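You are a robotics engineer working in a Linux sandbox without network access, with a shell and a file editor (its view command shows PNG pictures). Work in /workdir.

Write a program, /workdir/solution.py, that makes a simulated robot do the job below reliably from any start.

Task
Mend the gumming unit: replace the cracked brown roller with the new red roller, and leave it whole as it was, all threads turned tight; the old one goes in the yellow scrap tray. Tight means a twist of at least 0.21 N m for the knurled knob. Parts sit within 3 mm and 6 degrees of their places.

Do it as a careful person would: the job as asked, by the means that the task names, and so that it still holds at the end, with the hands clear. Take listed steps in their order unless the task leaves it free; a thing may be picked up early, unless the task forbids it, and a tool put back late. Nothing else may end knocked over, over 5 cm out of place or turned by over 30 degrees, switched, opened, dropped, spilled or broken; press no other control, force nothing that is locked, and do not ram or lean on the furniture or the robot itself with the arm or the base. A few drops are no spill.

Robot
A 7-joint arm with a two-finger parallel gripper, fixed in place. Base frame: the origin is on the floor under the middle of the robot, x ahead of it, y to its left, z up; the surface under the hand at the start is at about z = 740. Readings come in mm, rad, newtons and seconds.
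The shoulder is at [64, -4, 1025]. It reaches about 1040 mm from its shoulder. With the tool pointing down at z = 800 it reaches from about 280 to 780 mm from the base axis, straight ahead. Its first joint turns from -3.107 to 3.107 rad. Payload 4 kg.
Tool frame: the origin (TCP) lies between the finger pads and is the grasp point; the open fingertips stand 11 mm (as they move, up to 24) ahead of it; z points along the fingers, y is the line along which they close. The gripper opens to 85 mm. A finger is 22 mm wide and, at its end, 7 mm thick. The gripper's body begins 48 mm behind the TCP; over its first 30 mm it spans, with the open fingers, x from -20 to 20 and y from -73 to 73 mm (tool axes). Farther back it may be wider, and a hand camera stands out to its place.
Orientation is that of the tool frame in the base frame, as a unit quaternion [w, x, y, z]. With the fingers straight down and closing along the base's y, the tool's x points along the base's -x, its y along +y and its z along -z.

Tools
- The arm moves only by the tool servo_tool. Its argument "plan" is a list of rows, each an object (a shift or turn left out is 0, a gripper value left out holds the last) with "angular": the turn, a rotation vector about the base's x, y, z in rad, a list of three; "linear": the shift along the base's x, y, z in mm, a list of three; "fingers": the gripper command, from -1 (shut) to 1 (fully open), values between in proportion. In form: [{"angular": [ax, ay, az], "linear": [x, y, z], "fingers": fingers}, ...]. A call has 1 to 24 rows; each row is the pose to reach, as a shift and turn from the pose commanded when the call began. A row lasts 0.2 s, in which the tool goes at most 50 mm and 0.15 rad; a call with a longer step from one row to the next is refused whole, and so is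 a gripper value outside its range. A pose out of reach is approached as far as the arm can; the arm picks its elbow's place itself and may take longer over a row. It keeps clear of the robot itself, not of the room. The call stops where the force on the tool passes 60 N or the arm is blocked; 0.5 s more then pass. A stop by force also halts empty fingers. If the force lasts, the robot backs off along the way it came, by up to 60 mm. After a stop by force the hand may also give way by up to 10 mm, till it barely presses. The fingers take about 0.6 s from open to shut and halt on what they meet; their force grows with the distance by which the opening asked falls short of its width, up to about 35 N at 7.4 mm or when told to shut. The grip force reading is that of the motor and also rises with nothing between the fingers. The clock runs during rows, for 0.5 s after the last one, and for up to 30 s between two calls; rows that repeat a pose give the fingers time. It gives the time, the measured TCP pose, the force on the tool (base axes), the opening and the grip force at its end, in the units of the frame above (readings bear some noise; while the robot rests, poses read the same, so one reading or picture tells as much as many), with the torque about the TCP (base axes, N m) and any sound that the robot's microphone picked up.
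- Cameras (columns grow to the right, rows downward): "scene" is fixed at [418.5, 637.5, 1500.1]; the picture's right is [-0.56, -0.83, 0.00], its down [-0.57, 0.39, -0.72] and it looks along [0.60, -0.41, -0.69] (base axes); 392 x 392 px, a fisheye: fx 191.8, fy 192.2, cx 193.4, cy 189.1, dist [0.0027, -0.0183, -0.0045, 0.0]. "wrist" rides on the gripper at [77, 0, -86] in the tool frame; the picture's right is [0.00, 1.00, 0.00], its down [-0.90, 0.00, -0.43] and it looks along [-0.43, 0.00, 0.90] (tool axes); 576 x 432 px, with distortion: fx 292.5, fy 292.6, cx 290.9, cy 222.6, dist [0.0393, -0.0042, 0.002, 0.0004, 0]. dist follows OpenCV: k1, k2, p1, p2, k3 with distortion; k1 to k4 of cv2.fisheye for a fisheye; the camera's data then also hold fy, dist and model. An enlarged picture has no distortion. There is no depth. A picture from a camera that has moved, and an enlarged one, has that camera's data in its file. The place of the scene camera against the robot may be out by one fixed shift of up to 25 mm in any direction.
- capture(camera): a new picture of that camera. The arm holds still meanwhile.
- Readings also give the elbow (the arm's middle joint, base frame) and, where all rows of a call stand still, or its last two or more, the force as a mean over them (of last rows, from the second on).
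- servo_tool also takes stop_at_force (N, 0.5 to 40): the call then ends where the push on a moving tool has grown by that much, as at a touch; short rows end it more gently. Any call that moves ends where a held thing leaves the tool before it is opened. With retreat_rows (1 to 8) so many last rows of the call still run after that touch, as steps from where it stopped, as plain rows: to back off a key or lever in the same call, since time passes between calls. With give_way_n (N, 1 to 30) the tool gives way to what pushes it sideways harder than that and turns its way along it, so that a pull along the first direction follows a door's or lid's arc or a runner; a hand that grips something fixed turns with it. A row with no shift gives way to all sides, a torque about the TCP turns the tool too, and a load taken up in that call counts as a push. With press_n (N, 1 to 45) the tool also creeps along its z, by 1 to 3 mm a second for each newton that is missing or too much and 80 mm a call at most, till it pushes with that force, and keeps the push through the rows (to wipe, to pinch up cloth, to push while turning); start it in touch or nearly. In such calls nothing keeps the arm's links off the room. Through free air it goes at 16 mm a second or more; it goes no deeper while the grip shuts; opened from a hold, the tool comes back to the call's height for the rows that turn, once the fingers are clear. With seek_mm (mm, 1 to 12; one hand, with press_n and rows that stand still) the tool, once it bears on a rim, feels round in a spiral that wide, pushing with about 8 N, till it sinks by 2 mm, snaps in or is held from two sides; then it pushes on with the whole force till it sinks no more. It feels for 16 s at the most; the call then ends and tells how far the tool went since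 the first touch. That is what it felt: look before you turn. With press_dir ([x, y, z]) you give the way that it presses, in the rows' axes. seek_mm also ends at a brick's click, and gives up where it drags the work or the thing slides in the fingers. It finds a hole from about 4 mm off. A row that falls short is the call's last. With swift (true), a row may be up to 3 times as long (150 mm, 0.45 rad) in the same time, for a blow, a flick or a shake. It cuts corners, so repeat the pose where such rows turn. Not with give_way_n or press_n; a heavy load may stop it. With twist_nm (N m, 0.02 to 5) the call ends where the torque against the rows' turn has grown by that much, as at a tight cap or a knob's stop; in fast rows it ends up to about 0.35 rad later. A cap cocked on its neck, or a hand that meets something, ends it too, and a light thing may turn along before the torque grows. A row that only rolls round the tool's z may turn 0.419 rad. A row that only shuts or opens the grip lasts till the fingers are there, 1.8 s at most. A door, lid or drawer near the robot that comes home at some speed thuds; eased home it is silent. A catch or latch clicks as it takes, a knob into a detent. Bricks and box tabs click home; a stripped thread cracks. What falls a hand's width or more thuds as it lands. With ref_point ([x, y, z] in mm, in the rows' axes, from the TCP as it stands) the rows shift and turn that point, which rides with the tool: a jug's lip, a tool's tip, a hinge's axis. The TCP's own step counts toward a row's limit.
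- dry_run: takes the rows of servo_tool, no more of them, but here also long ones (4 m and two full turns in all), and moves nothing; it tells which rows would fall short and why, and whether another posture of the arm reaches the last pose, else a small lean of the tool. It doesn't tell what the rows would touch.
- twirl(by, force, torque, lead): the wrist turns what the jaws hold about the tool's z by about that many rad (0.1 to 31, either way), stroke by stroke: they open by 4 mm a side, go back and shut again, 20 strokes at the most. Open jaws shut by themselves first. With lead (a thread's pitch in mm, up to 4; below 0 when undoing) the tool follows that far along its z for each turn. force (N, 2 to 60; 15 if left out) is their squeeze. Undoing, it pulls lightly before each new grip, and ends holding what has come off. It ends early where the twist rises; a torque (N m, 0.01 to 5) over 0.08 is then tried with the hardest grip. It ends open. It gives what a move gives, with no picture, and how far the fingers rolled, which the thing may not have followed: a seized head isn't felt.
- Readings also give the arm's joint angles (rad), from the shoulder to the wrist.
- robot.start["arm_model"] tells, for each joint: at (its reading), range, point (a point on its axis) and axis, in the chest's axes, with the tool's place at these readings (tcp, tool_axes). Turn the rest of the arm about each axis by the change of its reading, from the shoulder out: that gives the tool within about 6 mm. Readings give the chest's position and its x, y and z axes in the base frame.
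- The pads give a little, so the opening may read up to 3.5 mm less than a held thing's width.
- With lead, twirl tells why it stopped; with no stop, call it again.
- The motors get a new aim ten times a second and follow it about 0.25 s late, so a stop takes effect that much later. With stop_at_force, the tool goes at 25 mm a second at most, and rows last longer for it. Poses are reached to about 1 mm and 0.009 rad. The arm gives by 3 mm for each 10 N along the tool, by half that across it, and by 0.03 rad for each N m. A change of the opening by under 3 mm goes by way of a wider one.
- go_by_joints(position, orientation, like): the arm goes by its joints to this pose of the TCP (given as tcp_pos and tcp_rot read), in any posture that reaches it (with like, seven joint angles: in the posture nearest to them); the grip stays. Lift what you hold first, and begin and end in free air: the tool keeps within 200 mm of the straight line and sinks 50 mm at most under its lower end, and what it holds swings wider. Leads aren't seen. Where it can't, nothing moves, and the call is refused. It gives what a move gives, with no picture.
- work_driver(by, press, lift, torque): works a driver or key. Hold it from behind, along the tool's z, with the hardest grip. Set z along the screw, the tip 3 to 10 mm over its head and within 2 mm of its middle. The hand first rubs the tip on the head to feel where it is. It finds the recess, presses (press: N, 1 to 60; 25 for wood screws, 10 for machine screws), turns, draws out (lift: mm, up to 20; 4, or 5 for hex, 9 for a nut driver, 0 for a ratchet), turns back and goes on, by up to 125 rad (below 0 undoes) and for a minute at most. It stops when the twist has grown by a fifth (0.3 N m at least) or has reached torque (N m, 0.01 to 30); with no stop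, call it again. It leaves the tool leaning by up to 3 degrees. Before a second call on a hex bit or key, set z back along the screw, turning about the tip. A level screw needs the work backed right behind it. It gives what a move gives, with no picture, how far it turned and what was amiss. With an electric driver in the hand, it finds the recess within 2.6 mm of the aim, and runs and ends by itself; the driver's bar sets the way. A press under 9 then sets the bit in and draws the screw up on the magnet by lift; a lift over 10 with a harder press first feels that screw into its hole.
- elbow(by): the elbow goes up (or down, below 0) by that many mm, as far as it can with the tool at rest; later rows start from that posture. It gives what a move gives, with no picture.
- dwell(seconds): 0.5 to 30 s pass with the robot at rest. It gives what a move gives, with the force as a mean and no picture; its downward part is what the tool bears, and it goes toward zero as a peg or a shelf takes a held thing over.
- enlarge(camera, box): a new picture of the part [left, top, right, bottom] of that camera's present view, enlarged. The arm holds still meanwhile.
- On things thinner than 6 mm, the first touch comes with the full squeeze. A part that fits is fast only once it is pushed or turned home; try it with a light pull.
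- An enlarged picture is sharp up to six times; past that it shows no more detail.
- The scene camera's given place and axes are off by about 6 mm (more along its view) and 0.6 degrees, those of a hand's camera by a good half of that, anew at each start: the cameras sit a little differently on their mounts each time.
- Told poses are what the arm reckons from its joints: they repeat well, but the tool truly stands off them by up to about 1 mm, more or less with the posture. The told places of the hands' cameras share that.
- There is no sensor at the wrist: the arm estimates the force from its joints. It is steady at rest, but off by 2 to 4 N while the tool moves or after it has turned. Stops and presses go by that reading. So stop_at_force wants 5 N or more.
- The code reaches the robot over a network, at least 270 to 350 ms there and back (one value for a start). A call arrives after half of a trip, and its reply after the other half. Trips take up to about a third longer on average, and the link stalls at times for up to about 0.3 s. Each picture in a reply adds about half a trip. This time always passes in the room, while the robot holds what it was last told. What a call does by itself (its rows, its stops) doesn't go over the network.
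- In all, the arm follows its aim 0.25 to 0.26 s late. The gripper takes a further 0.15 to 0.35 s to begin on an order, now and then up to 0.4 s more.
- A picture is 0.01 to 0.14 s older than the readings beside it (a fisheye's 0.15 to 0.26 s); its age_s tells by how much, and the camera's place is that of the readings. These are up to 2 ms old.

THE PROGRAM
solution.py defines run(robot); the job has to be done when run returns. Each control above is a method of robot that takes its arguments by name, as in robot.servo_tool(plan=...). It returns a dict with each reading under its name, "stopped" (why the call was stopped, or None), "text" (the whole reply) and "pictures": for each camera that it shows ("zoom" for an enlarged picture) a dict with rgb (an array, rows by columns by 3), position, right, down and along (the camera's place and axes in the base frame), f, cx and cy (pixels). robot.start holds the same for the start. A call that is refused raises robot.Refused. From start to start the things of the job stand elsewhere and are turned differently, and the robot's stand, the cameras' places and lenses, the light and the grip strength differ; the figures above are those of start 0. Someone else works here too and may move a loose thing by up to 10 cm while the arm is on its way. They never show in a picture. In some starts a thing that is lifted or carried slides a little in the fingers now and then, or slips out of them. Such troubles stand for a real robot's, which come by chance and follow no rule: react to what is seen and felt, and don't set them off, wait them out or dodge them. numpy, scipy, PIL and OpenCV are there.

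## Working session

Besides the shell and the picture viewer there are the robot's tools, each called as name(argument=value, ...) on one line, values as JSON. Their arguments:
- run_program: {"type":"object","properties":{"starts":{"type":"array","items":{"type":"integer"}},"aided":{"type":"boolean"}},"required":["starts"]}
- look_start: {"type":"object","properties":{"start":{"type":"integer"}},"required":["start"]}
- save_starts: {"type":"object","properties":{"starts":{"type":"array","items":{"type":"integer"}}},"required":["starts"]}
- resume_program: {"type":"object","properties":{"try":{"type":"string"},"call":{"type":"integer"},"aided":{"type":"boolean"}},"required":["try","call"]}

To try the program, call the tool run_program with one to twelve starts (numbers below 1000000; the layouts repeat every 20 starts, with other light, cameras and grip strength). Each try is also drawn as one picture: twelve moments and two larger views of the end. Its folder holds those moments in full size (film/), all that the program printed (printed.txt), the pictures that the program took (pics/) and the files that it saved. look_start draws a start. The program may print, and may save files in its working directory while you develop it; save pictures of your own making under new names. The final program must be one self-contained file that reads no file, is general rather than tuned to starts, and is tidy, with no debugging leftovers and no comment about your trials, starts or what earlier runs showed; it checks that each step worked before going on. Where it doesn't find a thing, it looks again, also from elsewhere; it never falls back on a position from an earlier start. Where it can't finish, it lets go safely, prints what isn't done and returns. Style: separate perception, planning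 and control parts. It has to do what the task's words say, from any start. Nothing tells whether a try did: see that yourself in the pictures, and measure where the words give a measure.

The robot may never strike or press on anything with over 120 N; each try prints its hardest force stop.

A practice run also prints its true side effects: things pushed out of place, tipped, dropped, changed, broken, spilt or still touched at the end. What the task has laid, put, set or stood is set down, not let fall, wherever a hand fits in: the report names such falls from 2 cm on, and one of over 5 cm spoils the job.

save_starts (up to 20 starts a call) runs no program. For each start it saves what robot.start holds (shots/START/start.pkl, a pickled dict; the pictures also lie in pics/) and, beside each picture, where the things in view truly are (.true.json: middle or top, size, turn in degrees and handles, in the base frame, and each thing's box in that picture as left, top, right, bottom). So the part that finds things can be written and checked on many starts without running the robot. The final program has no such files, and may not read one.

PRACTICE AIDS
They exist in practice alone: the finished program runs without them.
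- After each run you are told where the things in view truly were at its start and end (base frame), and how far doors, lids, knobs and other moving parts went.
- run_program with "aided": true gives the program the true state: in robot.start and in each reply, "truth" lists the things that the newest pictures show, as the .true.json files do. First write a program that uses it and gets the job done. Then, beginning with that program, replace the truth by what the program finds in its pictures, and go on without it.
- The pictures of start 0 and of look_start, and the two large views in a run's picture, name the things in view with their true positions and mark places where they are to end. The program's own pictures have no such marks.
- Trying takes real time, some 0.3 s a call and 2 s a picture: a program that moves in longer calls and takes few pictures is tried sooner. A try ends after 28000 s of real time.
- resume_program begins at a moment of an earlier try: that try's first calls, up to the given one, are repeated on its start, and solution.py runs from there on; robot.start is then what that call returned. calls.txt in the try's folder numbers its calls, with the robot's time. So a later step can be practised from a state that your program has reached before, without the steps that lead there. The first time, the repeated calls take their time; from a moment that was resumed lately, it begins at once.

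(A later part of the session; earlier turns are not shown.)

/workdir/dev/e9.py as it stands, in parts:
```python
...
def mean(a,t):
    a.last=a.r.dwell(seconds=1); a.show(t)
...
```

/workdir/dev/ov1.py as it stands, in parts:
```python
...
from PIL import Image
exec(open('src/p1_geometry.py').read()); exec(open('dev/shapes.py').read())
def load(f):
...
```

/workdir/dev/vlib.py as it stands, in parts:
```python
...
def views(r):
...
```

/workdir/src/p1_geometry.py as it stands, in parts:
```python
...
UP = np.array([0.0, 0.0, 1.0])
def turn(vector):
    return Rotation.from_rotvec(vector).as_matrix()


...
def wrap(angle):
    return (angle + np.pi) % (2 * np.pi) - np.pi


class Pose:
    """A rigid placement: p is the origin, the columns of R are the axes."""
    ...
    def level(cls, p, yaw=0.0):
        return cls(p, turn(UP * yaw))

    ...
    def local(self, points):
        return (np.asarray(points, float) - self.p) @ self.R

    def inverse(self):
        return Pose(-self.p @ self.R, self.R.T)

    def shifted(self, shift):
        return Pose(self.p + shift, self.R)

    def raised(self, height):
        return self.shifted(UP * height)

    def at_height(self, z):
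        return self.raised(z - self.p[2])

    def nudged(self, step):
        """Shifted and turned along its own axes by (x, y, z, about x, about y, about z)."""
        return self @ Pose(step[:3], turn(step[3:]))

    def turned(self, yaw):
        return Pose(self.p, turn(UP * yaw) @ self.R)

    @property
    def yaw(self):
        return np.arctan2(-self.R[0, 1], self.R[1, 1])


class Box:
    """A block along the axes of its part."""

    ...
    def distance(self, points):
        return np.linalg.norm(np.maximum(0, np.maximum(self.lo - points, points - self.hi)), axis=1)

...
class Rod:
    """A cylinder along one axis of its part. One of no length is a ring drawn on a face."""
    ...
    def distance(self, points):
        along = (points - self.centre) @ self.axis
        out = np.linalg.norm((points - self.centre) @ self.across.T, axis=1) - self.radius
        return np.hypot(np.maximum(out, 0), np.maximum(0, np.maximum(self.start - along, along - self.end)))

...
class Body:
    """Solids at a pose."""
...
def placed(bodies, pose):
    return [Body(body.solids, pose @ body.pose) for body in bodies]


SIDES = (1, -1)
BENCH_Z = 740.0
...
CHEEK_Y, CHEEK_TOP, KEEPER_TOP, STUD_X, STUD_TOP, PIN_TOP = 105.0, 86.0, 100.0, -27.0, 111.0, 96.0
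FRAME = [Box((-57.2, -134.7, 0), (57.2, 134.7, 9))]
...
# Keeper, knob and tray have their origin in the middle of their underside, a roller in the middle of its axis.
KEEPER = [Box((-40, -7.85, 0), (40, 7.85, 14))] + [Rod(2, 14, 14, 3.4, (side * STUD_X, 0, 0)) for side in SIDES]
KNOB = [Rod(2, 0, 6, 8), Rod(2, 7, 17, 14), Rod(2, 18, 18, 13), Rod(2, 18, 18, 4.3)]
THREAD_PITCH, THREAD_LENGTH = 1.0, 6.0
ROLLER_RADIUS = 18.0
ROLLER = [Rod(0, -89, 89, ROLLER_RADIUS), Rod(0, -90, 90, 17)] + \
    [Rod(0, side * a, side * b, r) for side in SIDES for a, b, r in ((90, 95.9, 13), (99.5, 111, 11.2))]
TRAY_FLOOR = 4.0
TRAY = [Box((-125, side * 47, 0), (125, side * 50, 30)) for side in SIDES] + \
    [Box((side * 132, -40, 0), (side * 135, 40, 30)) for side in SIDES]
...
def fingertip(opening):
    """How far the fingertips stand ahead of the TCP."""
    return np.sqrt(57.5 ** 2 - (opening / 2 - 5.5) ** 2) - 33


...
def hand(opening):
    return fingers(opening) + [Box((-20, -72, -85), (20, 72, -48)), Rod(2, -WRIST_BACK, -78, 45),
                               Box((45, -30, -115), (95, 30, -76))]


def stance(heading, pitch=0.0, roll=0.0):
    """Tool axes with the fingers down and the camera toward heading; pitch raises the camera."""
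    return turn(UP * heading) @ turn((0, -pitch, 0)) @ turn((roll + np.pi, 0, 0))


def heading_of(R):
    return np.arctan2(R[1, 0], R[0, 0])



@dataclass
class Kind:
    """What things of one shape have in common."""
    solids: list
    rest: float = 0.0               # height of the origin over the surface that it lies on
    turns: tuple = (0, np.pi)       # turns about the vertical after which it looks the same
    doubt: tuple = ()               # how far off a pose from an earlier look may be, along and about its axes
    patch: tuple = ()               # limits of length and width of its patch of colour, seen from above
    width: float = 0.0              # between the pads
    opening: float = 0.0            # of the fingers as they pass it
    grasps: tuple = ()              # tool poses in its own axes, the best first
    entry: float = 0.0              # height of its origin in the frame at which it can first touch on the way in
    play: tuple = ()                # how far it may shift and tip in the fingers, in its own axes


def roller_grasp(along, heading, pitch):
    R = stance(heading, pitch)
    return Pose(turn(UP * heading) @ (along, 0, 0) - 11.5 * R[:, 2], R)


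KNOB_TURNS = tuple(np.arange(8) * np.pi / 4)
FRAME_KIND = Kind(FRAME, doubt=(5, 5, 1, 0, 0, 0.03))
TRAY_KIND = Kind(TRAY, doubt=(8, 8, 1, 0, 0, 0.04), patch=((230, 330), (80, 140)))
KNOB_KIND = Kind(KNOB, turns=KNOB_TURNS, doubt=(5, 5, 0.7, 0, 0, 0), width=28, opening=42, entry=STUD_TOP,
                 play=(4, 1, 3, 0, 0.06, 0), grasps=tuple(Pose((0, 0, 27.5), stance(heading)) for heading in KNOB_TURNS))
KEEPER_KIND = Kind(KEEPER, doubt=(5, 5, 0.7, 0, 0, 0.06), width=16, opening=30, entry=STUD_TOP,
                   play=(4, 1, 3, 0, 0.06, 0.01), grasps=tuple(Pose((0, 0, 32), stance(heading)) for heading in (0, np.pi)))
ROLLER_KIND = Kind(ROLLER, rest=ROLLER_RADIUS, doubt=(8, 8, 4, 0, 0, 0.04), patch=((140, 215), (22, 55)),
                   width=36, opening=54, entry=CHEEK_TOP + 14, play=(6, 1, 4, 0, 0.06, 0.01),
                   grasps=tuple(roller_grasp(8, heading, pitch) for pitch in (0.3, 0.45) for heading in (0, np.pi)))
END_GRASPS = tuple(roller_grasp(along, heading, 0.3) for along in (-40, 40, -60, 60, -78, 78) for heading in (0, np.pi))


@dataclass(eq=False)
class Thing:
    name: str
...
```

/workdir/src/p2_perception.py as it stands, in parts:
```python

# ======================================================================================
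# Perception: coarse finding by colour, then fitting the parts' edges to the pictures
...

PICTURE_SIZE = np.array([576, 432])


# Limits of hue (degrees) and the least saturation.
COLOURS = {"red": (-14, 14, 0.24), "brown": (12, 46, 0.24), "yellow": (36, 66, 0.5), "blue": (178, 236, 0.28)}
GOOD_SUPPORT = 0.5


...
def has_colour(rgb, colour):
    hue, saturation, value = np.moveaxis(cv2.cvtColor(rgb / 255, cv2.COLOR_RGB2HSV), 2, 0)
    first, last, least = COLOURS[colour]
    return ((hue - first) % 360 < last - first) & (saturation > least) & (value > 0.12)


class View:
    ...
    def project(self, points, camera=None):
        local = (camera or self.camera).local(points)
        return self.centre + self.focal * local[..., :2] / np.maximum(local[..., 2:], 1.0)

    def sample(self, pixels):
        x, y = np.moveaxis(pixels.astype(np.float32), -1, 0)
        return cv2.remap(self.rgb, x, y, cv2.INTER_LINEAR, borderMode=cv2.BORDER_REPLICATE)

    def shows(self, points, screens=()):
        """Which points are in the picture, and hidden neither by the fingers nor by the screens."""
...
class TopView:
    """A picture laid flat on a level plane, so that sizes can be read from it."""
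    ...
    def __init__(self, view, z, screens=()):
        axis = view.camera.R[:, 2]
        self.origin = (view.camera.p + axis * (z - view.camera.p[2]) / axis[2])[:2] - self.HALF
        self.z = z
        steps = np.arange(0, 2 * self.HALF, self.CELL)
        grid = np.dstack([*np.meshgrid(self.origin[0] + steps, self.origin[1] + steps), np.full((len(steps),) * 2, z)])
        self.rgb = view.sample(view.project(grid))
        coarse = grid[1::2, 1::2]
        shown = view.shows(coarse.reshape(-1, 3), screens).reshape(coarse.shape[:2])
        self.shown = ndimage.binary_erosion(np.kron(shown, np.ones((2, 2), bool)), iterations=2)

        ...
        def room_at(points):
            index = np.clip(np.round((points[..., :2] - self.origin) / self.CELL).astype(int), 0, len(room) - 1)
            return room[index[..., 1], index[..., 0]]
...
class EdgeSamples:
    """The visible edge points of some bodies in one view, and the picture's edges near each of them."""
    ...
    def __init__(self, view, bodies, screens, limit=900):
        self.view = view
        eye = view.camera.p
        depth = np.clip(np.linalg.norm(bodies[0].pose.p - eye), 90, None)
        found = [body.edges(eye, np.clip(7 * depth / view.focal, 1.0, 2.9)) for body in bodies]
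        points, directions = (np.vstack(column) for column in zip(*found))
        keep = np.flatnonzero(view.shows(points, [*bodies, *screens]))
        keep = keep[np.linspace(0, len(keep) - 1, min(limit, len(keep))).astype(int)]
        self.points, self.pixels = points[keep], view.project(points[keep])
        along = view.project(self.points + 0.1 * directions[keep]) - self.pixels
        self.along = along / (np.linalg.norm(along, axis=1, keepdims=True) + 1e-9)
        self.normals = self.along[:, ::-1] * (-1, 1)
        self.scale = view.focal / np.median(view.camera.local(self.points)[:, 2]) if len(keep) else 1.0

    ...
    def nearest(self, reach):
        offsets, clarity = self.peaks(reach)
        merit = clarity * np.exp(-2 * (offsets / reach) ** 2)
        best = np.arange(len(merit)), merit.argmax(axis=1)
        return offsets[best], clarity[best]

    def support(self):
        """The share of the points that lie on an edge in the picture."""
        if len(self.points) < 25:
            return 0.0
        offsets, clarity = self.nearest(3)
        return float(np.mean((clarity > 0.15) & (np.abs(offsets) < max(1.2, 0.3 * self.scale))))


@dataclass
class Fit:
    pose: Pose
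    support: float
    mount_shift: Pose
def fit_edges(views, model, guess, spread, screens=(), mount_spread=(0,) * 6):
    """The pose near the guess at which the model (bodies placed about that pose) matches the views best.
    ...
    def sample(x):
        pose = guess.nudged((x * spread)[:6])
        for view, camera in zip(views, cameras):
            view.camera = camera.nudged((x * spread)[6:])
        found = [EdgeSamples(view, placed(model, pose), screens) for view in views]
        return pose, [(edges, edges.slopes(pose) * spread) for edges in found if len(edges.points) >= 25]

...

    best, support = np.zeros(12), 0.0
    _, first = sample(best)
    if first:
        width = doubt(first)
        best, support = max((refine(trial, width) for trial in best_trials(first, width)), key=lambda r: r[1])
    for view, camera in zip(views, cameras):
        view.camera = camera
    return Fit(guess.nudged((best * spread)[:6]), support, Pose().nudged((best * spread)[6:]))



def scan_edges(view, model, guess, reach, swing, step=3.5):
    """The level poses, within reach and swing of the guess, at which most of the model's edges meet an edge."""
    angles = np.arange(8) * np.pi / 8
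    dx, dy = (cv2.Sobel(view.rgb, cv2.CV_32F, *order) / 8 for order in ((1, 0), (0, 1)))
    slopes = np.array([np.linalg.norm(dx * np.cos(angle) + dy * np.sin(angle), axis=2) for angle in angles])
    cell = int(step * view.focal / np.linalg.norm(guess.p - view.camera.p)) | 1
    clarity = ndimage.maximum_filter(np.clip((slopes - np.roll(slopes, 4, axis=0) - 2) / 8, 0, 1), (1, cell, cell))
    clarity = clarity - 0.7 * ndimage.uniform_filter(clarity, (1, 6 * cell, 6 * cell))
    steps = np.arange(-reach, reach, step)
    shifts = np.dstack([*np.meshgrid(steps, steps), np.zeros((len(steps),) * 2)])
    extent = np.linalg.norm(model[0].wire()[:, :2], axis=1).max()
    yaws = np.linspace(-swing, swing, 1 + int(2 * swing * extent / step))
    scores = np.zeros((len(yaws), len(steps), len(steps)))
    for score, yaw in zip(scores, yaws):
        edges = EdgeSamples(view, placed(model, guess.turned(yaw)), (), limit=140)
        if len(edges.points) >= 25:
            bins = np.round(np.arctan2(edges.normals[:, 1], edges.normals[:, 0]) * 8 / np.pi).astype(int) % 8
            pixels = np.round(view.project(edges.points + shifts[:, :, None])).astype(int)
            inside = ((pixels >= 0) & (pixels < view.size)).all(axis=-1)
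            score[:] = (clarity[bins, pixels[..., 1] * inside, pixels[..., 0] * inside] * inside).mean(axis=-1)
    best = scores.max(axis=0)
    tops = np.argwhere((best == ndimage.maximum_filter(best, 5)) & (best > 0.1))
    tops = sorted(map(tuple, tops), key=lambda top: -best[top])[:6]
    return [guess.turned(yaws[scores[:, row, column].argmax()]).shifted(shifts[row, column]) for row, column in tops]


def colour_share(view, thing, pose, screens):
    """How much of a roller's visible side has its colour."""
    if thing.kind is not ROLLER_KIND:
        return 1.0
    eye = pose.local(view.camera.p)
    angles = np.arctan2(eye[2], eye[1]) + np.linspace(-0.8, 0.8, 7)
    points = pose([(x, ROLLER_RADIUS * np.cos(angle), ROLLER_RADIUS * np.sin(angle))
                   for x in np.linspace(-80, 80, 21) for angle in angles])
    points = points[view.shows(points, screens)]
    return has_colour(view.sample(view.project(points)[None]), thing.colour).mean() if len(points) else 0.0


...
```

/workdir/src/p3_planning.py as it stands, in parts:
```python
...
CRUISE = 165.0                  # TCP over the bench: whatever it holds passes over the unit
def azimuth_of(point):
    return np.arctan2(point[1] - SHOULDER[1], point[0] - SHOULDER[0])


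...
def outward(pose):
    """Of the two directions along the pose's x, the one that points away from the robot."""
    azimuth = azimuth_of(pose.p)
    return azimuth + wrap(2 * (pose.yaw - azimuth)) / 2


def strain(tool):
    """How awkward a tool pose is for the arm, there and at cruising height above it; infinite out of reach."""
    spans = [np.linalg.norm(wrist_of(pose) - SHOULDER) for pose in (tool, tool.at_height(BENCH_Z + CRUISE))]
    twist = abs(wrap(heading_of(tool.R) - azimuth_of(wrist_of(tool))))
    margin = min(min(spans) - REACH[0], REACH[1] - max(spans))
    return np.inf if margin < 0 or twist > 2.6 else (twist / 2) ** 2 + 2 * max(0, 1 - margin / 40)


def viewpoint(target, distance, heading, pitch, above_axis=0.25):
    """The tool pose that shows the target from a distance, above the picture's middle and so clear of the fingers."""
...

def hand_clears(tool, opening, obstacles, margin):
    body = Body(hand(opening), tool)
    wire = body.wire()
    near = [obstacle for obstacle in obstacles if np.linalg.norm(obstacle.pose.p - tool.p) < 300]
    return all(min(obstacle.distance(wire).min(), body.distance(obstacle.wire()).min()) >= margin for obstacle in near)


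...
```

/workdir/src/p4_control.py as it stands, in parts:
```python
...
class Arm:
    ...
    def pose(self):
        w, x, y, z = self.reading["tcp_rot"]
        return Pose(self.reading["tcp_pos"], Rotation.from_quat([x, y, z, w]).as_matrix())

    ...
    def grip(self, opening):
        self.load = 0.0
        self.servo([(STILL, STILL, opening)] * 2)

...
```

View /workdir/dev/o.png

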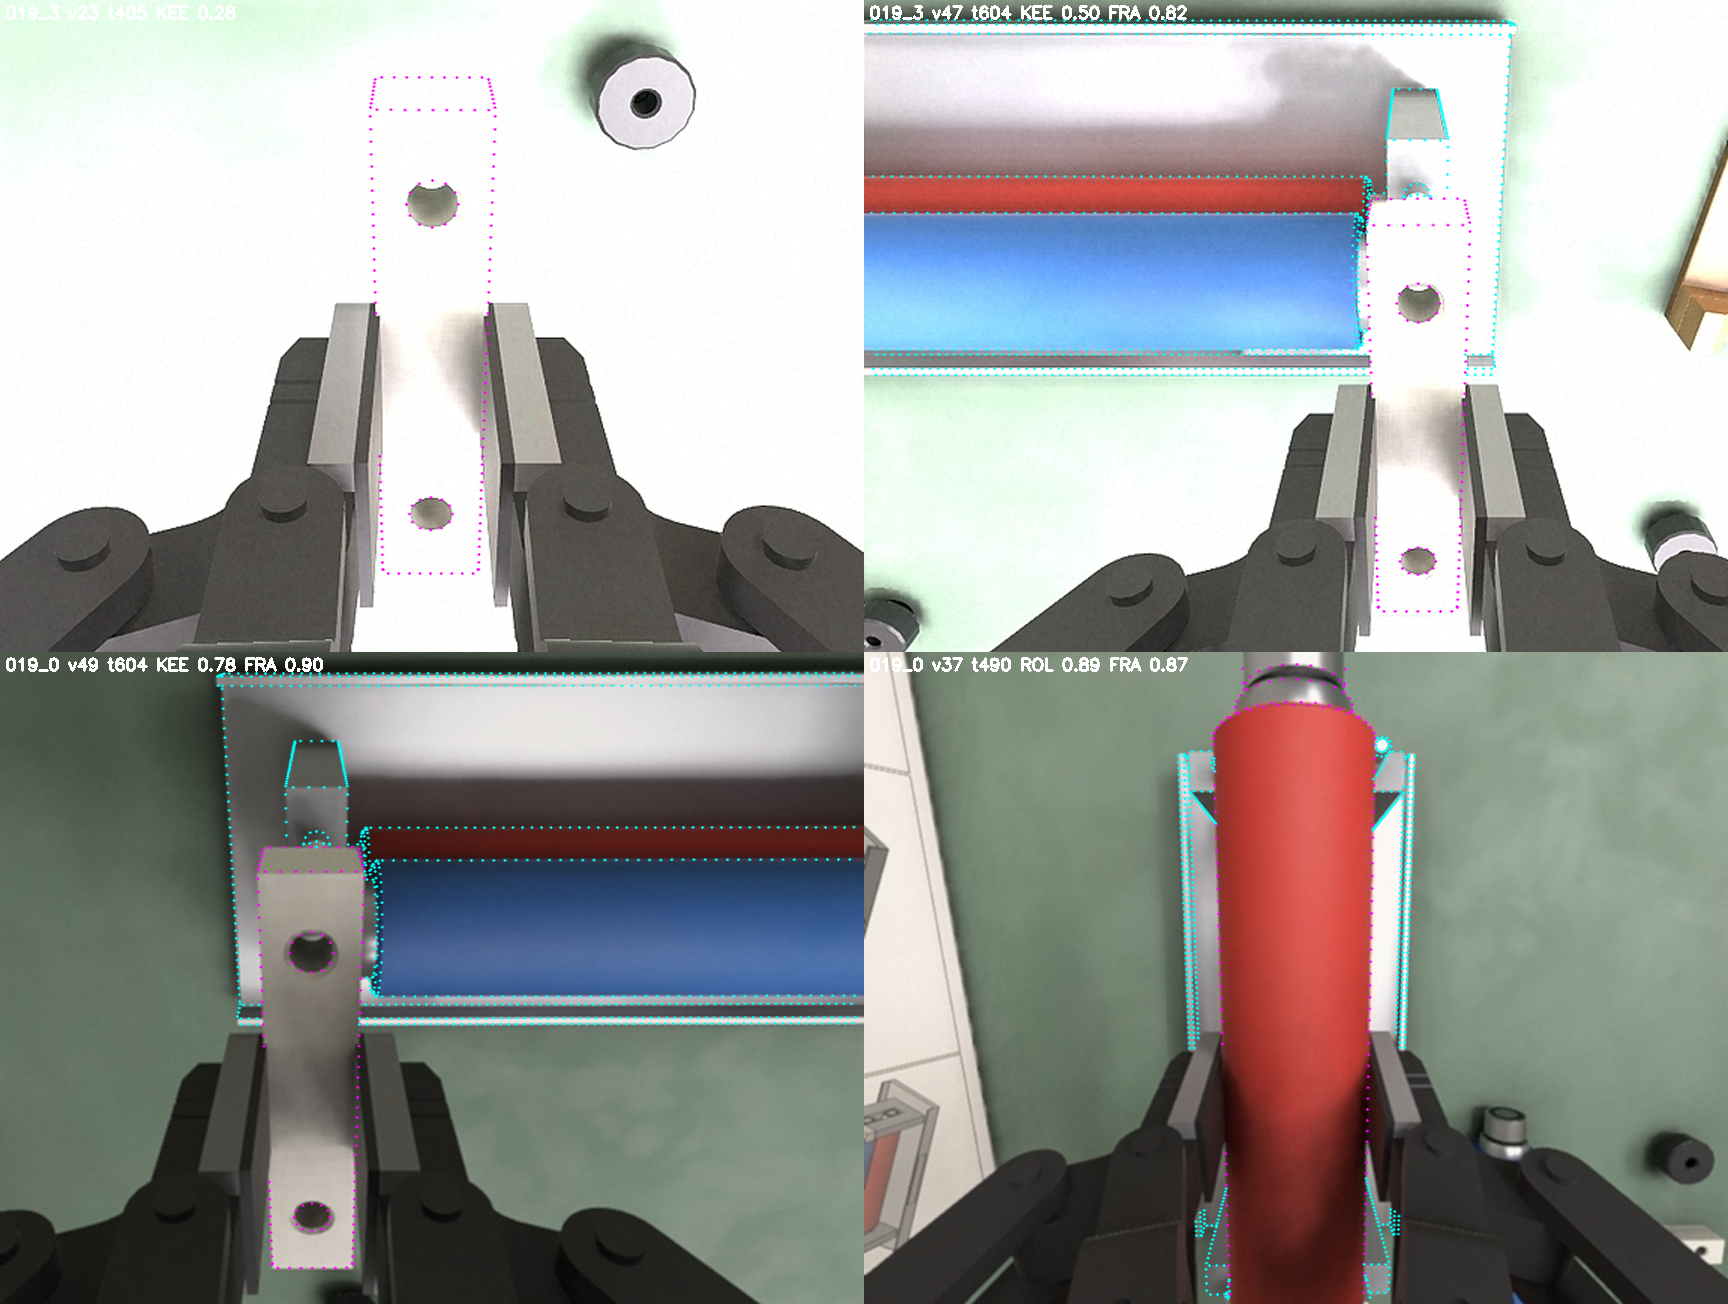

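```bash
cd /workdir && for s in 0 3 17; do grep -n twirl runs/019_start$s/calls.txt; done; cat > solution.py <<'E'
import numpy as np
def run(robot):
    r=robot.start
    def row(a=0,f=None):
        d={"linear":[0,0,0],"angular":[0,0,a]}
        if f is not None: d["fingers"]=f
        return d
    def yaw():
        t=robot.capture(camera="wrist")["truth"]
        ks=[k for k in t if 'knob' in k['name']]
        k=min(ks,key=lambda k:np.hypot(k['centre'][0]-r['tcp_pos'][0],k['centre'][1]-r['tcp_pos'][1]))
        return k['yaw']
    # wind the wrist back a little with open fingers, then probe in the tightening direction
    robot.servo_tool(plan=[row(0.3),row(0.6),row(0.9),row(0.9)])
    o=robot.servo_tool(plan=[row(-0.1),row(-0.2),row(-0.3),row(-0.3),row(-0.3)]); base=o['moment'][2]
    out=['open Mz %.2f yaw %s'%(base,yaw())]
    o=robot.servo_tool(plan=[row(0,-1)]*3); out.append('shut Mz %.2f w %.1f yaw %s'%(o['moment'][2],o['gripper_width'],yaw()))
    for i in range(14):
        o=robot.servo_tool(plan=[row(-0.02),row(-0.04),row(-0.04),row(-0.04)])
        out.append('%.2f:%.2f/%s'%(0.04*(i+1),o['moment'][2]-base,yaw()))
    print(' '.join(out))
E
```

```text
307:307 772.4 s twirl
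308:308 786.0 s twirl
347:347 942.5 s twirl
348:348 954.5 s twirl
313:313 813.8 s twirl
314:314 825.8 s twirl
352:352 981.5 s twirl
353:353 993.5 s twirl
300:300 768.8 s twirl
301:301 780.9 s twirl
339:339 930.0 s twirl
340:340 943.0 s twirl
```

resume_program(try="019_start0", call=308, aided=true)

```text
start 0: the program ran to its end; ended at 821 s after 33 calls; force stops 0; side effects: gr knob1 is still touched; picture: runs/020_start0/film.png
truly, at the start (base frame, mm): red roller middle [413.0, -92.0, 758.0], turned -79.0 degrees; blue roller middle [580.0, -40.0, 814.0], turned -90.0 degrees; bearing keeper middle [580.0, 65.0, 833.0], turned -90.0 degrees; bearing keeper middle [580.0, -145.0, 833.0], turned -90.0 degrees; knurled knob middle [553.0, -145.0, 849.0], turned -90.0 degrees; cracked brown roller middle [580.0, -40.0, 778.0], turned -90.0 degrees; scrap top [640.0, 300.0, 744.0], turned -90.0 degrees; bench scale tare button middle [19.0, 427.0, 919.0], slid to -0.0 (shut 0.0, open 2.0)
truly, at the end (base frame, mm): red roller middle [580.0, -39.0, 778.0], turned -90.0 degrees; blue roller middle [580.0, -39.0, 814.0], turned -90.0 degrees; bearing keeper middle [579.0, 65.0, 833.0], turned -90.0 degrees; bearing keeper middle [579.0, -144.0, 833.0], turned -90.0 degrees; knurled knob middle [349.0, 50.0, 749.0], turned -106.0 degrees; knurled knob middle [553.0, -145.0, 849.0], turned -34.0 degrees; cracked brown roller middle [639.0, 301.0, 762.0], turned 0.0 degrees; scrap top [640.0, 300.0, 744.0], turned -90.0 degrees; roller frame middle [580.0, -40.0, 796.0], turned -90.0 degrees; roller cradle middle [630.0, -310.0, 755.0], turned 0.0 degrees; roller leaflet middle [872.0, -110.0, 873.0], turned -86.0 degrees;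 pin block middle [720.0, -490.0, 759.0], turned -90.0 degrees
truly, parts that move: bench scale tare button slides from 0 (shut) to 2 (open) mm: -0 at the start, -0 to -0 on the way, -0 at the end
open Mz -0.10 yaw -22.0 shut Mz -0.16 w 26.7 yaw -22.0 0.04:0.40/-23.0 0.08:0.41/-25.0 0.12:0.43/-27.0 0.16:0.48/-29.0 0.20:0.53/-30.0 0.24:0.23/-31.0 0.28:0.34/-31.0 0.32:0.36/-32.0 0.36:0.16/-32.0 0.40:0.18/-33.0 0.44:0.09/-33.0 0.48:0.12/-33.0 0.52:0.00/-33.0 0.56:-0.12/-34.0
```

```bash
cd /workdir && python3 - <<'E'
p='src/p1_geometry.py'; s=open(p).read()
s=s.replace('''KEEPER = [Box((-40, -7.85, 0), (40, 7.85, 14))] + [Rod(2, 14, 14, 3.4, (side * STUD_X, 0, 0)) for side in SIDES]
KNOB = [Rod(2, 0, 6, 8), Rod(2, 7, 17, 14), Rod(2, 18, 18, 13), Rod(2, 18, 18, 4.3)]''','''KEEPER = [Box((-40, -7.85, 0), (40, 7.85, 14))] + \\
    [Rod(2, z, z, r, (side * STUD_X, 0, 0)) for side in SIDES for z, r in ((0, 4.2), (0.8, 3.4), (13.2, 3.4), (14, 4.2))]
KNOB = [Rod(2, 0, 6, 8), Rod(2, 7, 17, 14)] + [Rod(2, z, z, r) for z, r in ((0, 4.3), (6, 13), (18, 13), (18, 4.3))]''')
open(p,'w').write(s)
p='src/p2_perception.py'; s=open(p).read()
s=s.replace('''        keep = np.flatnonzero(view.shows(points, [*bodies, *screens]))
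''','''        sight = (eye - points) / np.linalg.norm(eye - points, axis=1, keepdims=True)
        keep = np.flatnonzero(view.shows(points + 1.2 * sight, [*bodies, *screens]))
''')
open(p,'w').write(s)
E
cat > dev/t11.py <<'E'
exec(open('/workdir/dev/vlib.py').read())
import collections
def sups(e):
    if len(e.points)<25: return 0,0,0
    o,c=e.nearest(3); on=(c>0.15)&(np.abs(o)<max(1.2,0.3*e.scale))
    seen=on|(e.view.sample(e.pixels[None])[0].min(axis=1)<245)
    alike=((e.normals@e.normals.T)**8).mean(axis=1)
    w=1/np.maximum(alike,0.15)*seen
    return on.mean(), on[seen].mean() if seen.sum()>=25 else 0, (w*on).sum()/w.sum() if seen.sum()>=25 else 0
R=collections.defaultdict(list)
for r in ['019_start3','019_start0','019_start17','019_start13']:
    V=views(r)
    for i,v in enumerate(V):
        for f in v.fits:
            if i<7 or f['support']<0.25: continue
            held=f['screens']==[] and f['name']!='FRAME'
            key=f['name']+('-held' if held else '')+('-wide' if v.focal<300 and v.camera.p[2]>1090 else '')
            s=sups(EdgeSamples(v,placed(f['model'],f['pose']),f['screens']))
            w=[0,0,0]
            if f['name']!='KNOB':
                ax=1 if f['name']=='FRAME' else 0
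                d=np.zeros(6); d[ax]=(-1)**i*(16+(i*7)%20)
                g=fit_edges([v],f['model'],f['pose'].nudged(d),f['spread'],f['screens'])
                if np.linalg.norm(g.pose.p-f['pose'].p)>5: w=sups(EdgeSamples(v,placed(f['model'],g.pose),f['screens']))
            R[key].append([*s,*w,int(r[9:]),i])
for k,a in R.items():
    a=np.array(a); print(k,len(a),'right min',a[:,:3].min(0),'med',np.median(a[:,:3],0),' wrong max',a[:,3:6].max(0),'med',np.median(a[:,3:6],0), 'worst',a[a[:,2].argmin(),6:],a[a[:,5].argmax(),6:])
E
time python3 dev/t11.py
```

```text
TRAY 23 right min [0.58 0.58 0.58] med [0.74 0.74 0.7 ]  wrong max [0.79 0.79 0.65] med [0.68 0.68 0.59] worst [17. 32.] [13.  7.]
FRAME 95 right min [0.61 0.7  0.71] med [0.83 0.86 0.84]  wrong max [0.71 0.83 0.76] med [0.51 0.55 0.41] worst [17.  9.] [ 3. 43.]
KNOB 34 right min [0.66 0.66 0.66] med [0.87 0.87 0.87]  wrong max [0. 0. 0.] med [0. 0. 0.] worst [17. 14.] [ 3. 10.]
KNOB-held 14 right min [0.76 0.76 0.75] med [0.85 0.85 0.85]  wrong max [0. 0. 0.] med [0. 0. 0.] worst [ 0. 58.] [ 3. 11.]
KEEPER 34 right min [0.47 0.85 0.85] med [0.91 0.94 0.9 ]  wrong max [0.6  0.97 0.97] med [0.51 0.53 0.41] worst [ 0. 51.] [ 3. 45.]
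KEEPER-held 17 right min [0.16 0.61 0.54] med [0.84 0.85 0.85]  wrong max [0.52 0.64 0.61] med [0.42 0.48 0.4 ] worst [ 3. 23.] [ 3. 48.]
ROLLER 42 right min [0.72 0.72 0.71] med [0.87 0.88 0.84]  wrong max [0.73 0.81 0.77] med [0.59 0.6  0.45] worst [ 0. 32.] [ 3. 31.]
ROLLER-held 29 right min [0.8 0.8 0.7] med [0.89 0.89 0.86]  wrong max [0.86 0.92 0.92] med [0.68 0.68 0.61] worst [ 0. 33.] [ 3. 28.]
real	1m24.866s
user	1m59.347s
sys	0m0.958s
```

```bash
cd /workdir && cp -r src dev/src_v1 && cat > src/p0_head.py <<'E'
"""Mends the gumming unit: swaps the cracked brown roller for the red one and puts the unit together again.

The unit is a frame with two cheeks. The rollers lie one on the other in the cheeks' slots; on each cheek a keeper
bar sits over a pin and a stud, and a knurled knob on the stud holds it down. Every part is located by fitting the
edges of its shape to pictures of the wrist camera, is set down by feel, and is looked at again afterwards.
"""

from dataclasses import dataclass, field
from functools import partial

import cv2
import numpy as np
from scipy import ndimage
from scipy.spatial.transform import Rotation

E
python3 - <<'E'
p='/workdir/src/p1_geometry.py'; s=open(p).read()
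s='\n'+s[s.index('# ======'):]
s=s.replace('''    def turned(self, yaw):
        return Pose(self.p, turn(UP * yaw) @ self.R)
''','''    def turned(self, yaw):
        return Pose(self.p, turn(UP * yaw) @ self.R)

    def levelled(self):
        return Pose.level(self.p, self.yaw)

    @property
    def tilt(self):
        return np.arccos(np.clip(self.R[2, 2], -1, 1))
''')
s=s.replace('''TRAY_FLOOR = 4.0
''','''TRAY_FLOOR, TRAY_INSIDE = 4.0, (134, 47, 32)
''')
a=s.index('def heading_of')
s=s[:a]+'''def heading_of(R):
    return np.arctan2(R[1, 0], R[0, 0])


@dataclass(eq=False)
class Grasp:
    pose: Pose                      # of the tool, in the thing's axes
    width: float                    # between the pads
    opening: float                  # of the fingers as they pass the thing
    cost: float = 0.0               # how much worse it is than the best
    tilt: Pose = field(default_factory=Pose)    # the thing's axes as it will be set down, in its present ones
    tips_to: "Kind" = None          # the way up that it then has, if that is another

    @property
    def after(self):
        """The tool's pose in the axes of the thing as it is set down."""
        return self.tilt.inverse() @ self.pose


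@dataclass(eq=False)
class Kind:
    """A shape that lies one way up. Its axes are level when it rests on the bench."""
    solids: list
    lie: Pose = field(default_factory=Pose)     # of the solids in these axes
    rest: float = 0.0               # height of the origin over the surface that it lies on
    turns: tuple = (0, np.pi)       # turns about the vertical after which it looks the same
    doubt: tuple = ()               # how far off a pose from an earlier look may be, along and about its axes
    scope: tuple = ()               # how far off a first sighting may be
    trials: tuple = (0,)            # turns from a first sighting that are worth a try
    swing: float = 0.0              # how far it may have turned where it is not found in its place
    patch: tuple = ()               # limits of length and width of its patch of colour, seen from above
    entry: float = 0.0              # height of its origin in the frame at which it can first touch on the way in
    grasps: tuple = ()              # for carrying it as it lies
    tips: tuple = ()                # for tipping it a quarter turn toward upright

    def at(self, pose):
        return Body(self.solids, pose @ self.lie)


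def top_grasps(height, headings, width, x=0.0):
    return tuple(Grasp(Pose((x, 0, height), stance(heading)), width, width + 14) for heading in headings)


def roller_grasps(along, pitch, cost=0.0):
    """With the fingertips 12 mm past the axis."""
    poses = (Pose(turn(UP * heading) @ (along, 0, 0), stance(heading, pitch)) for heading in (0, np.pi))
    return tuple(Grasp(pose.nudged((0, 0, -11.5, 0, 0, 0)), 36, 54, cost) for pose in poses)


def tipping_grasps(kind, tips_to, point, width, opening):
    """The hand leans toward the thing's x as it takes it, and the other way as it sets it down."""
    poses = [Pose(point, stance(heading, pitch)).nudged((0, 0, 4.5 - fingertip(width), 0, 0, 0))
             for heading, pitch in ((np.pi, 0.96), (0, 0.96 - np.pi / 2))]
    turned = [Pose().turned(yaw) for yaw in kind.turns]
    return tuple(Grasp(way @ pose, width, opening, 0.3 * rank, way @ kind.lie @ tips_to.lie.inverse(), tips_to)
                 for way in turned for rank, pose in enumerate(poses))


ALL_ROUND = tuple(np.arange(8) * np.pi / 4)
ALONG, ACROSS = (0, np.pi), (np.pi / 2, -np.pi / 2)
QUARTER_OVER = turn((0, np.pi / 2, 0))

FRAME_KIND = Kind(FRAME, doubt=(5, 5, 1, 0, 0, 0.03), swing=0.6)
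TRAY_KIND = Kind(TRAY, doubt=(3, 8, 1, 0, 0, 0.04), patch=((230, 330), (80, 140)))
ROLLER_KIND = Kind(ROLLER, rest=ROLLER_RADIUS, doubt=(8, 8, 4, 0, 0, 0.04), scope=(10, 8, 12, 0, 0.12, 0.04),
                   patch=((130, 235), (22, 60)), entry=CHEEK_TOP + 14,
                   grasps=roller_grasps(8, 0.3) + roller_grasps(8, 0.45, 0.3))
END_GRASPS = sum((roller_grasps(side * along, 0.3, along / 10) for along in (40, 60, 78, 88) for side in SIDES), ())
KEEPER_KIND = Kind(KEEPER, doubt=(5, 5, 0.7, 0, 0, 0.06), scope=(5, 5, 8, 0.1, 0.2, 0.08), swing=np.pi / 2,
                   entry=STUD_TOP, grasps=top_grasps(32, ALONG, 16))
KEEPER_ON_SIDE = Kind(KEEPER, lie=Pose((-7, 0, 7.85), QUARTER_OVER @ turn(UP * np.pi / 2)), trials=(np.pi / 2,),
                      doubt=KEEPER_KIND.doubt, scope=(5, 5, 8, 0.2, 0.1, 0.08), grasps=top_grasps(30, ACROSS, 14))
KNOB_KIND = Kind(KNOB, turns=ALL_ROUND, doubt=(5, 5, 0.7, 0, 0, 0), scope=(6, 6, 6, 0.05, 0.05, 0),
                 entry=STUD_TOP, grasps=top_grasps(27.5, ALL_ROUND, 28))
KNOB_ON_SIDE = Kind(KNOB, lie=Pose((-12, 0, 13.6), QUARTER_OVER), turns=(0,), trials=np.arange(12) * np.pi / 6,
                    doubt=(5, 5, 0.7, 0, 0, 0.15), scope=(6, 6, 6, 0, 0.05, 0.25),
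                    grasps=top_grasps(27.5, ALONG, 28) + top_grasps(27.5, ACROSS, 18, x=-3))
KNOB_INVERTED = Kind(KNOB, lie=Pose((0, 0, 18), QUARTER_OVER @ QUARTER_OVER), turns=ALL_ROUND,
                     doubt=KNOB_KIND.doubt, scope=KNOB_KIND.scope, grasps=top_grasps(26.5, ALL_ROUND, 28))
KEEPER_ON_SIDE.tips = tipping_grasps(KEEPER_ON_SIDE, KEEPER_KIND, (4.5, 0, 13), 80, 85)
KNOB_ON_SIDE.tips = tipping_grasps(KNOB_ON_SIDE, KNOB_KIND, (0.5, 0, 13.6), 28, 42)
KNOB_INVERTED.tips = tipping_grasps(KNOB_INVERTED, KNOB_ON_SIDE, (0, 0, 13.2), 28, 42)


class Thing:
    def __init__(self, name, kinds, colour=None, seat=None):
        self.name, self.colour = name, colour
        self.kinds = kinds          # the ways up that it can lie, the right one first
        self.kind = kinds[0]
        self.seat = seat            # where it belongs in the frame
        self.place = seat           # where it is in the frame, while it is there
        self.pose = None            # where it was last known to be, while it is not
        self.spot = None            # the place on the bench that is kept free for it
        self.missed = []            # the grasps that have failed where it lies now

    @property
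    def upright(self):
        return self.kind is self.kinds[0]


class Scene:
    """What is known of the things of the job."""

    def __init__(self):
        lower, upper = (Pose.level((0, 0, z), np.pi / 2) for z in (38, 74))
        self.frame, self.tray = Thing("frame", [FRAME_KIND]), Thing("scrap tray", [TRAY_KIND], "yellow")
        self.old = Thing("brown roller", [ROLLER_KIND], "brown", lower)
        self.new = Thing("red roller", [ROLLER_KIND], "red", lower)
        self.upper = Thing("blue roller", [ROLLER_KIND], "blue", upper)
        self.new.place = None
        self.keepers, self.knobs = [], []
        for name, y in (("left", CHEEK_Y), ("right", -CHEEK_Y)):
            self.keepers.append(Thing(f"{name} keeper", [KEEPER_KIND, KEEPER_ON_SIDE], "grey", Pose((0, y, CHEEK_TOP))))
            self.knobs.append(Thing(f"{name} knob", [KNOB_KIND, KNOB_ON_SIDE, KNOB_INVERTED], "grey",
                                    Pose((STUD_X, y, KEEPER_TOP))))
        self.parts = [self.old, self.new, self.upper, *self.keepers, *self.knobs]
        self.bench = BENCH_Z
        self.held, self.grasp = None, None      # the part in the hand, and how it was taken
        self.grip = None                        # its pose in the tool's axes
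        self.lost = None                        # a part that has fallen and has not been found yet

    def pose_of(self, thing):
        return self.frame.pose @ thing.place if thing.place and self.frame.pose else thing.pose

    def put(self, part, pose):
        """Notes where a part was found, in its seat or elsewhere."""
        places = (self.frame.pose.inverse() @ pose.turned(yaw) for yaw in part.kind.turns)
        place = min(places, key=lambda place: abs(wrap(place.yaw - part.seat.yaw)))
        off = part.seat.inverse() @ place
        seated = part.upright and np.hypot(*off.p[:2]) < 5 and -4 < off.p[2] < part.kind.entry - part.seat.p[2] + 2 \\
            and (part.kind is KNOB_KIND or abs(off.yaw) < 0.1)
        part.pose, part.place = pose, place if seated else None
        if seated and part.kind is KNOB_KIND:
            part.place = Pose(place.p)

    def in_tray(self, part):
        ends = self.tray.pose.local(self.pose_of(part)([(-111, 0, 0), (111, 0, 0)] if part.kind is ROLLER_KIND else [0, 0, 0]))
        return bool((np.abs(ends) < TRAY_INSIDE).all())

    def lies_free(self, part):
        """Whether the part lies on the bench, well clear of the unit and the tray."""
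        if part is self.held or part.place or self.in_tray(part) or part.pose.p[2] > self.bench + part.kind.rest + 4:
            return False
        outline = part.kind.at(part.pose).wire()
        return all(thing.kind.at(thing.pose).distance(outline).min() > 20 for thing in (self.frame, self.tray))

    def model(self, thing):
        """The thing's bodies in its own axes; the frame comes with the parts that are in it."""
        inside = [part for part in self.parts if part.place and thing is self.frame]
        return [thing.kind.at(Pose())] + [part.kind.at(part.place) for part in inside]

    def others(self, thing):
        """The bodies that stand apart from the thing, as far as it is known where."""
        return [other.kind.at(self.pose_of(other)) for other in (self.frame, self.tray, *self.parts)
                if other not in (thing, self.held, self.lost) and self.pose_of(other)
                and not (other.place and thing is self.frame)]

    def screens(self, thing, view):
        """The bodies that can hide the thing."""
        return self.others(thing) + ([self.held.kind.at(view.tool @ self.grip)] if self.held else [])
'''
open(p,'w').write(s)

p='/workdir/src/p2_perception.py'; s=open(p).read()
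s=s.replace('''PICTURE_SIZE = np.array([576, 432])


# Limits of hue (degrees) and the least saturation.
COLOURS = {"red": (-14, 14, 0.24), "brown": (12, 46, 0.24), "yellow": (36, 66, 0.5), "blue": (178, 236, 0.28)}
GOOD_SUPPORT = 0.5
''','''PICTURE_SIZE = np.array([576, 432])

# Limits of hue (degrees) and the least saturation.
COLOURS = {"red": (-14, 14, 0.24), "brown": (12, 46, 0.24), "yellow": (36, 66, 0.5), "blue": (178, 236, 0.28)}
FAIR_SUPPORT, GOOD_SUPPORT = 0.48, 0.62
PLAY = np.array([4, 1, 3, 0, 0.06, 0.01])       # how far a part may shift and tip in the fingers, in the tool's axes
''')
s=s.replace('''    first, last, least = COLOURS[colour]
''','''    if colour == "grey":
        return saturation * value < 0.14
    first, last, least = COLOURS[colour]
''')
a=s.index('    def support(self):'); b=s.index('@dataclass\nclass Fit')
s=s[:a]+'''    def support(self):
        """The share of the points that lie on an edge in the picture. Each direction counts alike, glare not at all."""
        if len(self.points) < 25:
            return 0.0
        offsets, clarity = self.nearest(3)
        on_edge = (clarity > 0.15) & (np.abs(offsets) < max(1.2, 0.3 * self.scale))
        telling = on_edge | (self.view.sample(self.pixels[None])[0].min(axis=1) < 245)
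        weights = telling / np.maximum(((self.normals @ self.normals.T) ** 8).mean(axis=1), 0.15)
        return float(np.average(on_edge, weights=weights)) if telling.sum() >= 25 else 0.0


'''+s[b:]
s=s.replace("    return Fit(guess.nudged((best * spread)[:6]), support, Pose().nudged((best * spread)[6:]))\n\n\n\n","    return Fit(guess.nudged((best * spread)[:6]), support, Pose().nudged((best * spread)[6:]))\n\n\n")
s=s.replace('''    def sample(self, pixels):
        x, y = np.moveaxis''','''    def level_point(self, z, below_axis=0.0):
        """Where the line of sight, or one that much lower in the picture, meets a level plane."""
        ray = self.camera.R @ (0, below_axis, 1)
        return self.camera.p + ray * (z - self.camera.p[2]) / ray[2]

    def along_sight(self, pose, z):
        """The pose, moved along its line of sight to that height."""
        ray = pose.p - self.camera.p
        return pose.shifted(ray * (z - pose.p[2]) / ray[2])

    def sample(self, pixels):
        x, y = np.moveaxis''')
s=s.replace('''        axis = view.camera.R[:, 2]
        self.origin = (view.camera.p + axis * (z - view.camera.p[2]) / axis[2])[:2] - self.HALF
        self.z = z
''','''        self.origin, self.z = view.level_point(z)[:2] - self.HALF, z
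''')
s=s.replace("key=lambda top: -best[top])[:6]","key=lambda top: -best[top])[:12]")
a=s.index('def colour_share')
s=s[:a]+'''def colour_share(view, body, colour, screens):
    """How much of the middle of the body's picture has that colour."""
    wire = body.wire()
    points = wire.mean(axis=0) + 0.65 * (wire - wire.mean(axis=0))
    points = points[view.shows(points, screens)]
    return has_colour(view.sample(view.project(points)[None]), colour).mean() if len(points) else 0.0


def measure(views, scene, thing, guess, spread, kind=None, least=FAIR_SUPPORT):
    """The fit of a thing near the guess, or None where the pictures do not bear it out."""
    model, screens = [kind.at(Pose())] if kind else scene.model(thing), scene.screens(thing, views[0])
    fit = fit_edges(views, model, guess, spread, screens)
    body = placed(model, fit.pose)[0]
    coloured = not thing.colour or max(colour_share(view, body, thing.colour, screens) for view in views) > 0.4
    return fit if fit.support >= least and coloured else None


def measure_grip(view, scene):
    """The held part's pose in the tool's axes, or None where the picture does not tell."""
    for play in (PLAY, 3.5 * PLAY * (1, 0.3, 1, 0, 1, 1)):
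        fit = fit_edges([view], [scene.held.kind.at(scene.grip)], view.tool, play)
        if fit.support >= 0.7:
            return view.tool.inverse() @ fit.pose @ scene.grip
    return None


def spot_unit(view, scene):
    """The pose of the whole unit, by its blue roller and by the side that its knobs are on; a list of one or none."""
    def knob_support(frame):
        knobs = [knob.kind.at(frame @ knob.seat) for knob in scene.knobs]
        return EdgeSamples(view, knobs, placed(scene.model(scene.frame), frame)).support()

    seat = scene.upper.seat
    patches = TopView(view, scene.bench + seat.p[2]).patches(scene.upper.colour, *ROLLER_KIND.patch)
    guesses = [patch.turned(yaw) @ seat.inverse() for patch in patches for yaw in ALONG]
    fits = [measure([view], scene, scene.frame, guess, (14, 14, 5, 0, 0, 0.06)) for guess in guesses]
    return sorted((fit.pose for fit in fits if fit), key=knob_support)[-1:]


def first_guesses(view, scene, thing):
    """Rough poses of a thing in a wide view, each with how far off it may be."""
    kind, guesses = thing.kinds[0], []
    if kind is TRAY_KIND:
        for patch in TopView(view, scene.bench + 22).patches(thing.colour, *kind.patch):
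            guesses.append((patch.at_height(scene.bench), (14, 14, 3, 0, 0, 0.05)))
    elif kind is ROLLER_KIND:
        for patch in TopView(view, scene.bench + 40).patches(thing.colour, *kind.patch):
            guesses += [(view.along_sight(patch, scene.bench + z), (20, 12, 10, 0, 0, 0.06)) for z in (22, 48, 76, 106)]
    else:
        middle = Pose.level(view.level_point(scene.bench, -0.15), thing.pose.yaw if kind.swing < 1 else 0)
        model = scene.model(thing) if thing is scene.frame else [kind.at(Pose())]
        twins = [scene.pose_of(part).p for part in scene.parts if part.kinds == thing.kinds and part is not thing]
        for pose in scan_edges(view, model, middle, 180, kind.swing):
            if all(np.linalg.norm(pose.p - twin) > 12 for twin in twins):
                guesses.append((pose, (4, 4, 2, 0, 0, 0.06 * (kind.swing > 0))))
    if thing.seat and kind is not ROLLER_KIND:
        for height in np.arange(0, kind.entry - thing.seat.p[2] + 4, 7):
            guesses.append(((scene.frame.pose @ thing.seat).raised(height), (2, 2, 4, 0, 0.1, 0)))
    return guesses


def sightings(view, scene, thing):
    """The poses at which a wide view seems to show a thing, the likeliest first."""
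    if thing is scene.frame and thing.pose is None:
        return spot_unit(view, scene)
    kind = None if thing is scene.frame else thing.kinds[0]
    fits = [measure([view], scene, thing, *guess, kind) for guess in first_guesses(view, scene, thing)]
    poses = []
    for fit in sorted((fit for fit in fits if fit), key=lambda fit: -fit.support):
        if all(np.linalg.norm((fit.pose.p - pose.p)[:2]) > 20 for pose in poses):
            reversed_ = thing.pose and abs(wrap(fit.pose.yaw - thing.pose.yaw)) > np.pi / 2
            poses.append(fit.pose.turned(np.pi) if reversed_ else fit.pose)
    return poses


def identify(views, scene, part, sighting):
    """Which way up a sighted part lies and its pose, from views of two sides; None if it is not that part."""
    found = []
    for kind in part.kinds:
        floor = scene.bench + kind.rest
        for yaw in kind.trials:
            guess = sighting.levelled().turned(yaw).at_height(max(sighting.p[2], floor + 3))
            fit = measure(views, scene, part, guess, kind.scope, kind, GOOD_SUPPORT)
            if fit and fit.pose.p[2] > floor - 3:
                found.append((fit.support, kind, fit.pose if fit.pose.tilt > 0.05 else fit.pose.levelled()))
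    return max(found, key=lambda entry: entry[0])[1:] if found else None
'''
open(p,'w').write(s)

p='/workdir/src/p3_planning.py'; s=open(p).read()
a=s.index('def hand_clears')
s=s[:a]+'''def inspection_views(point):
    """Tool poses that show a point slantwise from the left and from the right."""
    tools = [viewpoint(point, 290, azimuth_of(point) + side * 1.1, 0.0, 0.1) for side in SIDES]
    return [tool.at_height(max(tool.p[2], BENCH_Z + CRUISE)) for tool in tools]


def hand_clears(tool, opening, obstacles, margin):
    body = Body(hand(opening), tool)
    wire = body.wire()
    near = [obstacle for obstacle in obstacles if np.linalg.norm(obstacle.pose.p - tool.p) < 450]
    return all(min(obstacle.distance(wire).min(), body.distance(obstacle.wire()).min()) >= margin for obstacle in near)


def low_points(grasp, tool):
    """Those points of the open hand that come near the bench, in the axes of the thing that it takes there."""
    points = Body(hand(grasp.opening), tool).wire()[::5]
    return points[points[:, 2] < 42]


def choose_grasp(scene, part, grasps, target=None):
    """The grasp that suits where the part is, and the target if there is one; or None. It keeps the part's way round."""
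    source = scene.pose_of(part)

    def cost(grasp):
        arrivals = (strain(target.turned(yaw) @ grasp.after) + (yaw != 0) for yaw in part.kind.turns) if target else [0]
        return strain(source @ grasp.pose) + min(arrivals) + grasp.cost + 5 * part.missed.count(grasp)

    for grasp in sorted(grasps, key=cost):
        if cost(grasp) < np.inf and (part.place or hand_clears(source @ grasp.pose, grasp.opening, scene.others(part), 2)):
            return grasp
    return None


def choose_tip(scene, part, room_at):
    """A grasp for tipping a fallen part where it lies, or None."""
    body = part.kind.at(part.pose)

    def has_room(grasp):
        points = part.pose(low_points(grasp, grasp.pose))
        return grasp not in part.missed and strain(part.pose @ grasp.pose) < 1.5 \\
            and (room_at(points[body.distance(points) > 25]) > 0).all()

    return choose_grasp(scene, part, [grasp for grasp in part.kind.tips if has_room(grasp)]) if scene.lies_free(part) else None


def choose_pull(scene, part, room_at):
    """For a roller that is hemmed in: a grasp near its end, and the shift that brings its middle there; or None."""
    obstacles = scene.others(part)
    for grasp in sorted(END_GRASPS, key=lambda g: g.cost + strain(part.pose @ g.pose) + 5 * part.missed.count(g)):
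        way = part.pose.levelled().R[:, 0] * np.sign(grasp.pose.p[0])
        shift = way * (abs(grasp.pose.p[0]) + 30)
        tools = [part.pose.shifted(shift * share) @ grasp.pose for share in (0, 0.5, 1)]
        track = part.pose.p + 130 * way + np.outer(np.linspace(0.2, 1, 9), shift - 19 * way)
        if (room_at(track) > 0).all() and all(strain(tool) < np.inf for tool in tools) \\
                and all(hand_clears(tool, grasp.opening, obstacles, 2) for tool in tools):
            return grasp, shift
    return None


def choose_turn(kind, target, grip):
    """The turn about the vertical with which a held part is best set at the target."""
    return min(kind.turns, key=lambda yaw: strain(target.turned(yaw) @ grip.inverse()) + (yaw != 0))


def choose_spot(scene, part, room_at, grasps):
    """A place on the bare bench where one of the grasps can set the part down and its next step can begin, or None."""
    kind = grasps[0].tips_to or part.kind
    ahead = Pose.level(scene.frame.pose.p, outward(scene.frame.pose))
    wish = part.spot.p if part.spot else ahead((-150, 1.4 * ahead.local(scene.frame.pose(part.seat.p))[1], 0))
    taken = scene.others(part) + [other.kind.at(other.spot) for other in scene.parts if other.spot and other is not part]
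    grid = ahead([(u, v, kind.rest) for u in range(-240, 30, 10) for v in range(-420, 421, 10)])
    uses = [[(tool, grasp.opening, low_points(grasp, tool)) for grasp, tool in choices]
            for choices in ([(g, g.after) for g in grasps], [(g, g.pose) for g in kind.tips or kind.grasps])]

    def usable(pose, tool, opening, low):
        return strain(pose @ tool) < 1.5 and room_at(pose(low)).min() > 6 and hand_clears(pose @ tool, opening, taken, 12)

    options = []
    square = (scene.frame.pose @ part.seat).yaw
    for cost, yaw in ((0, 0), (40, np.pi / 2), (40, -np.pi / 2), (60, np.pi)):
        pose = Pose.level((0, 0, 0), square + yaw)
        outline = kind.at(pose).wire()[::3]
        for point in grid[room_at(grid[:, None] + outline).min(axis=1) > 28]:
            options.append((np.linalg.norm(point - wish) + cost, pose.shifted(point), outline + point))
    for _, pose, outline in sorted(options, key=lambda option: option[0]):
        if all(body.distance(outline).min() > 32 for body in taken) \\
                and all(any(usable(pose, *use) for use in choices) for choices in uses):
            return pose
    return None
'''
open(p,'w').write(s)
E
```

```text
(no output)
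```

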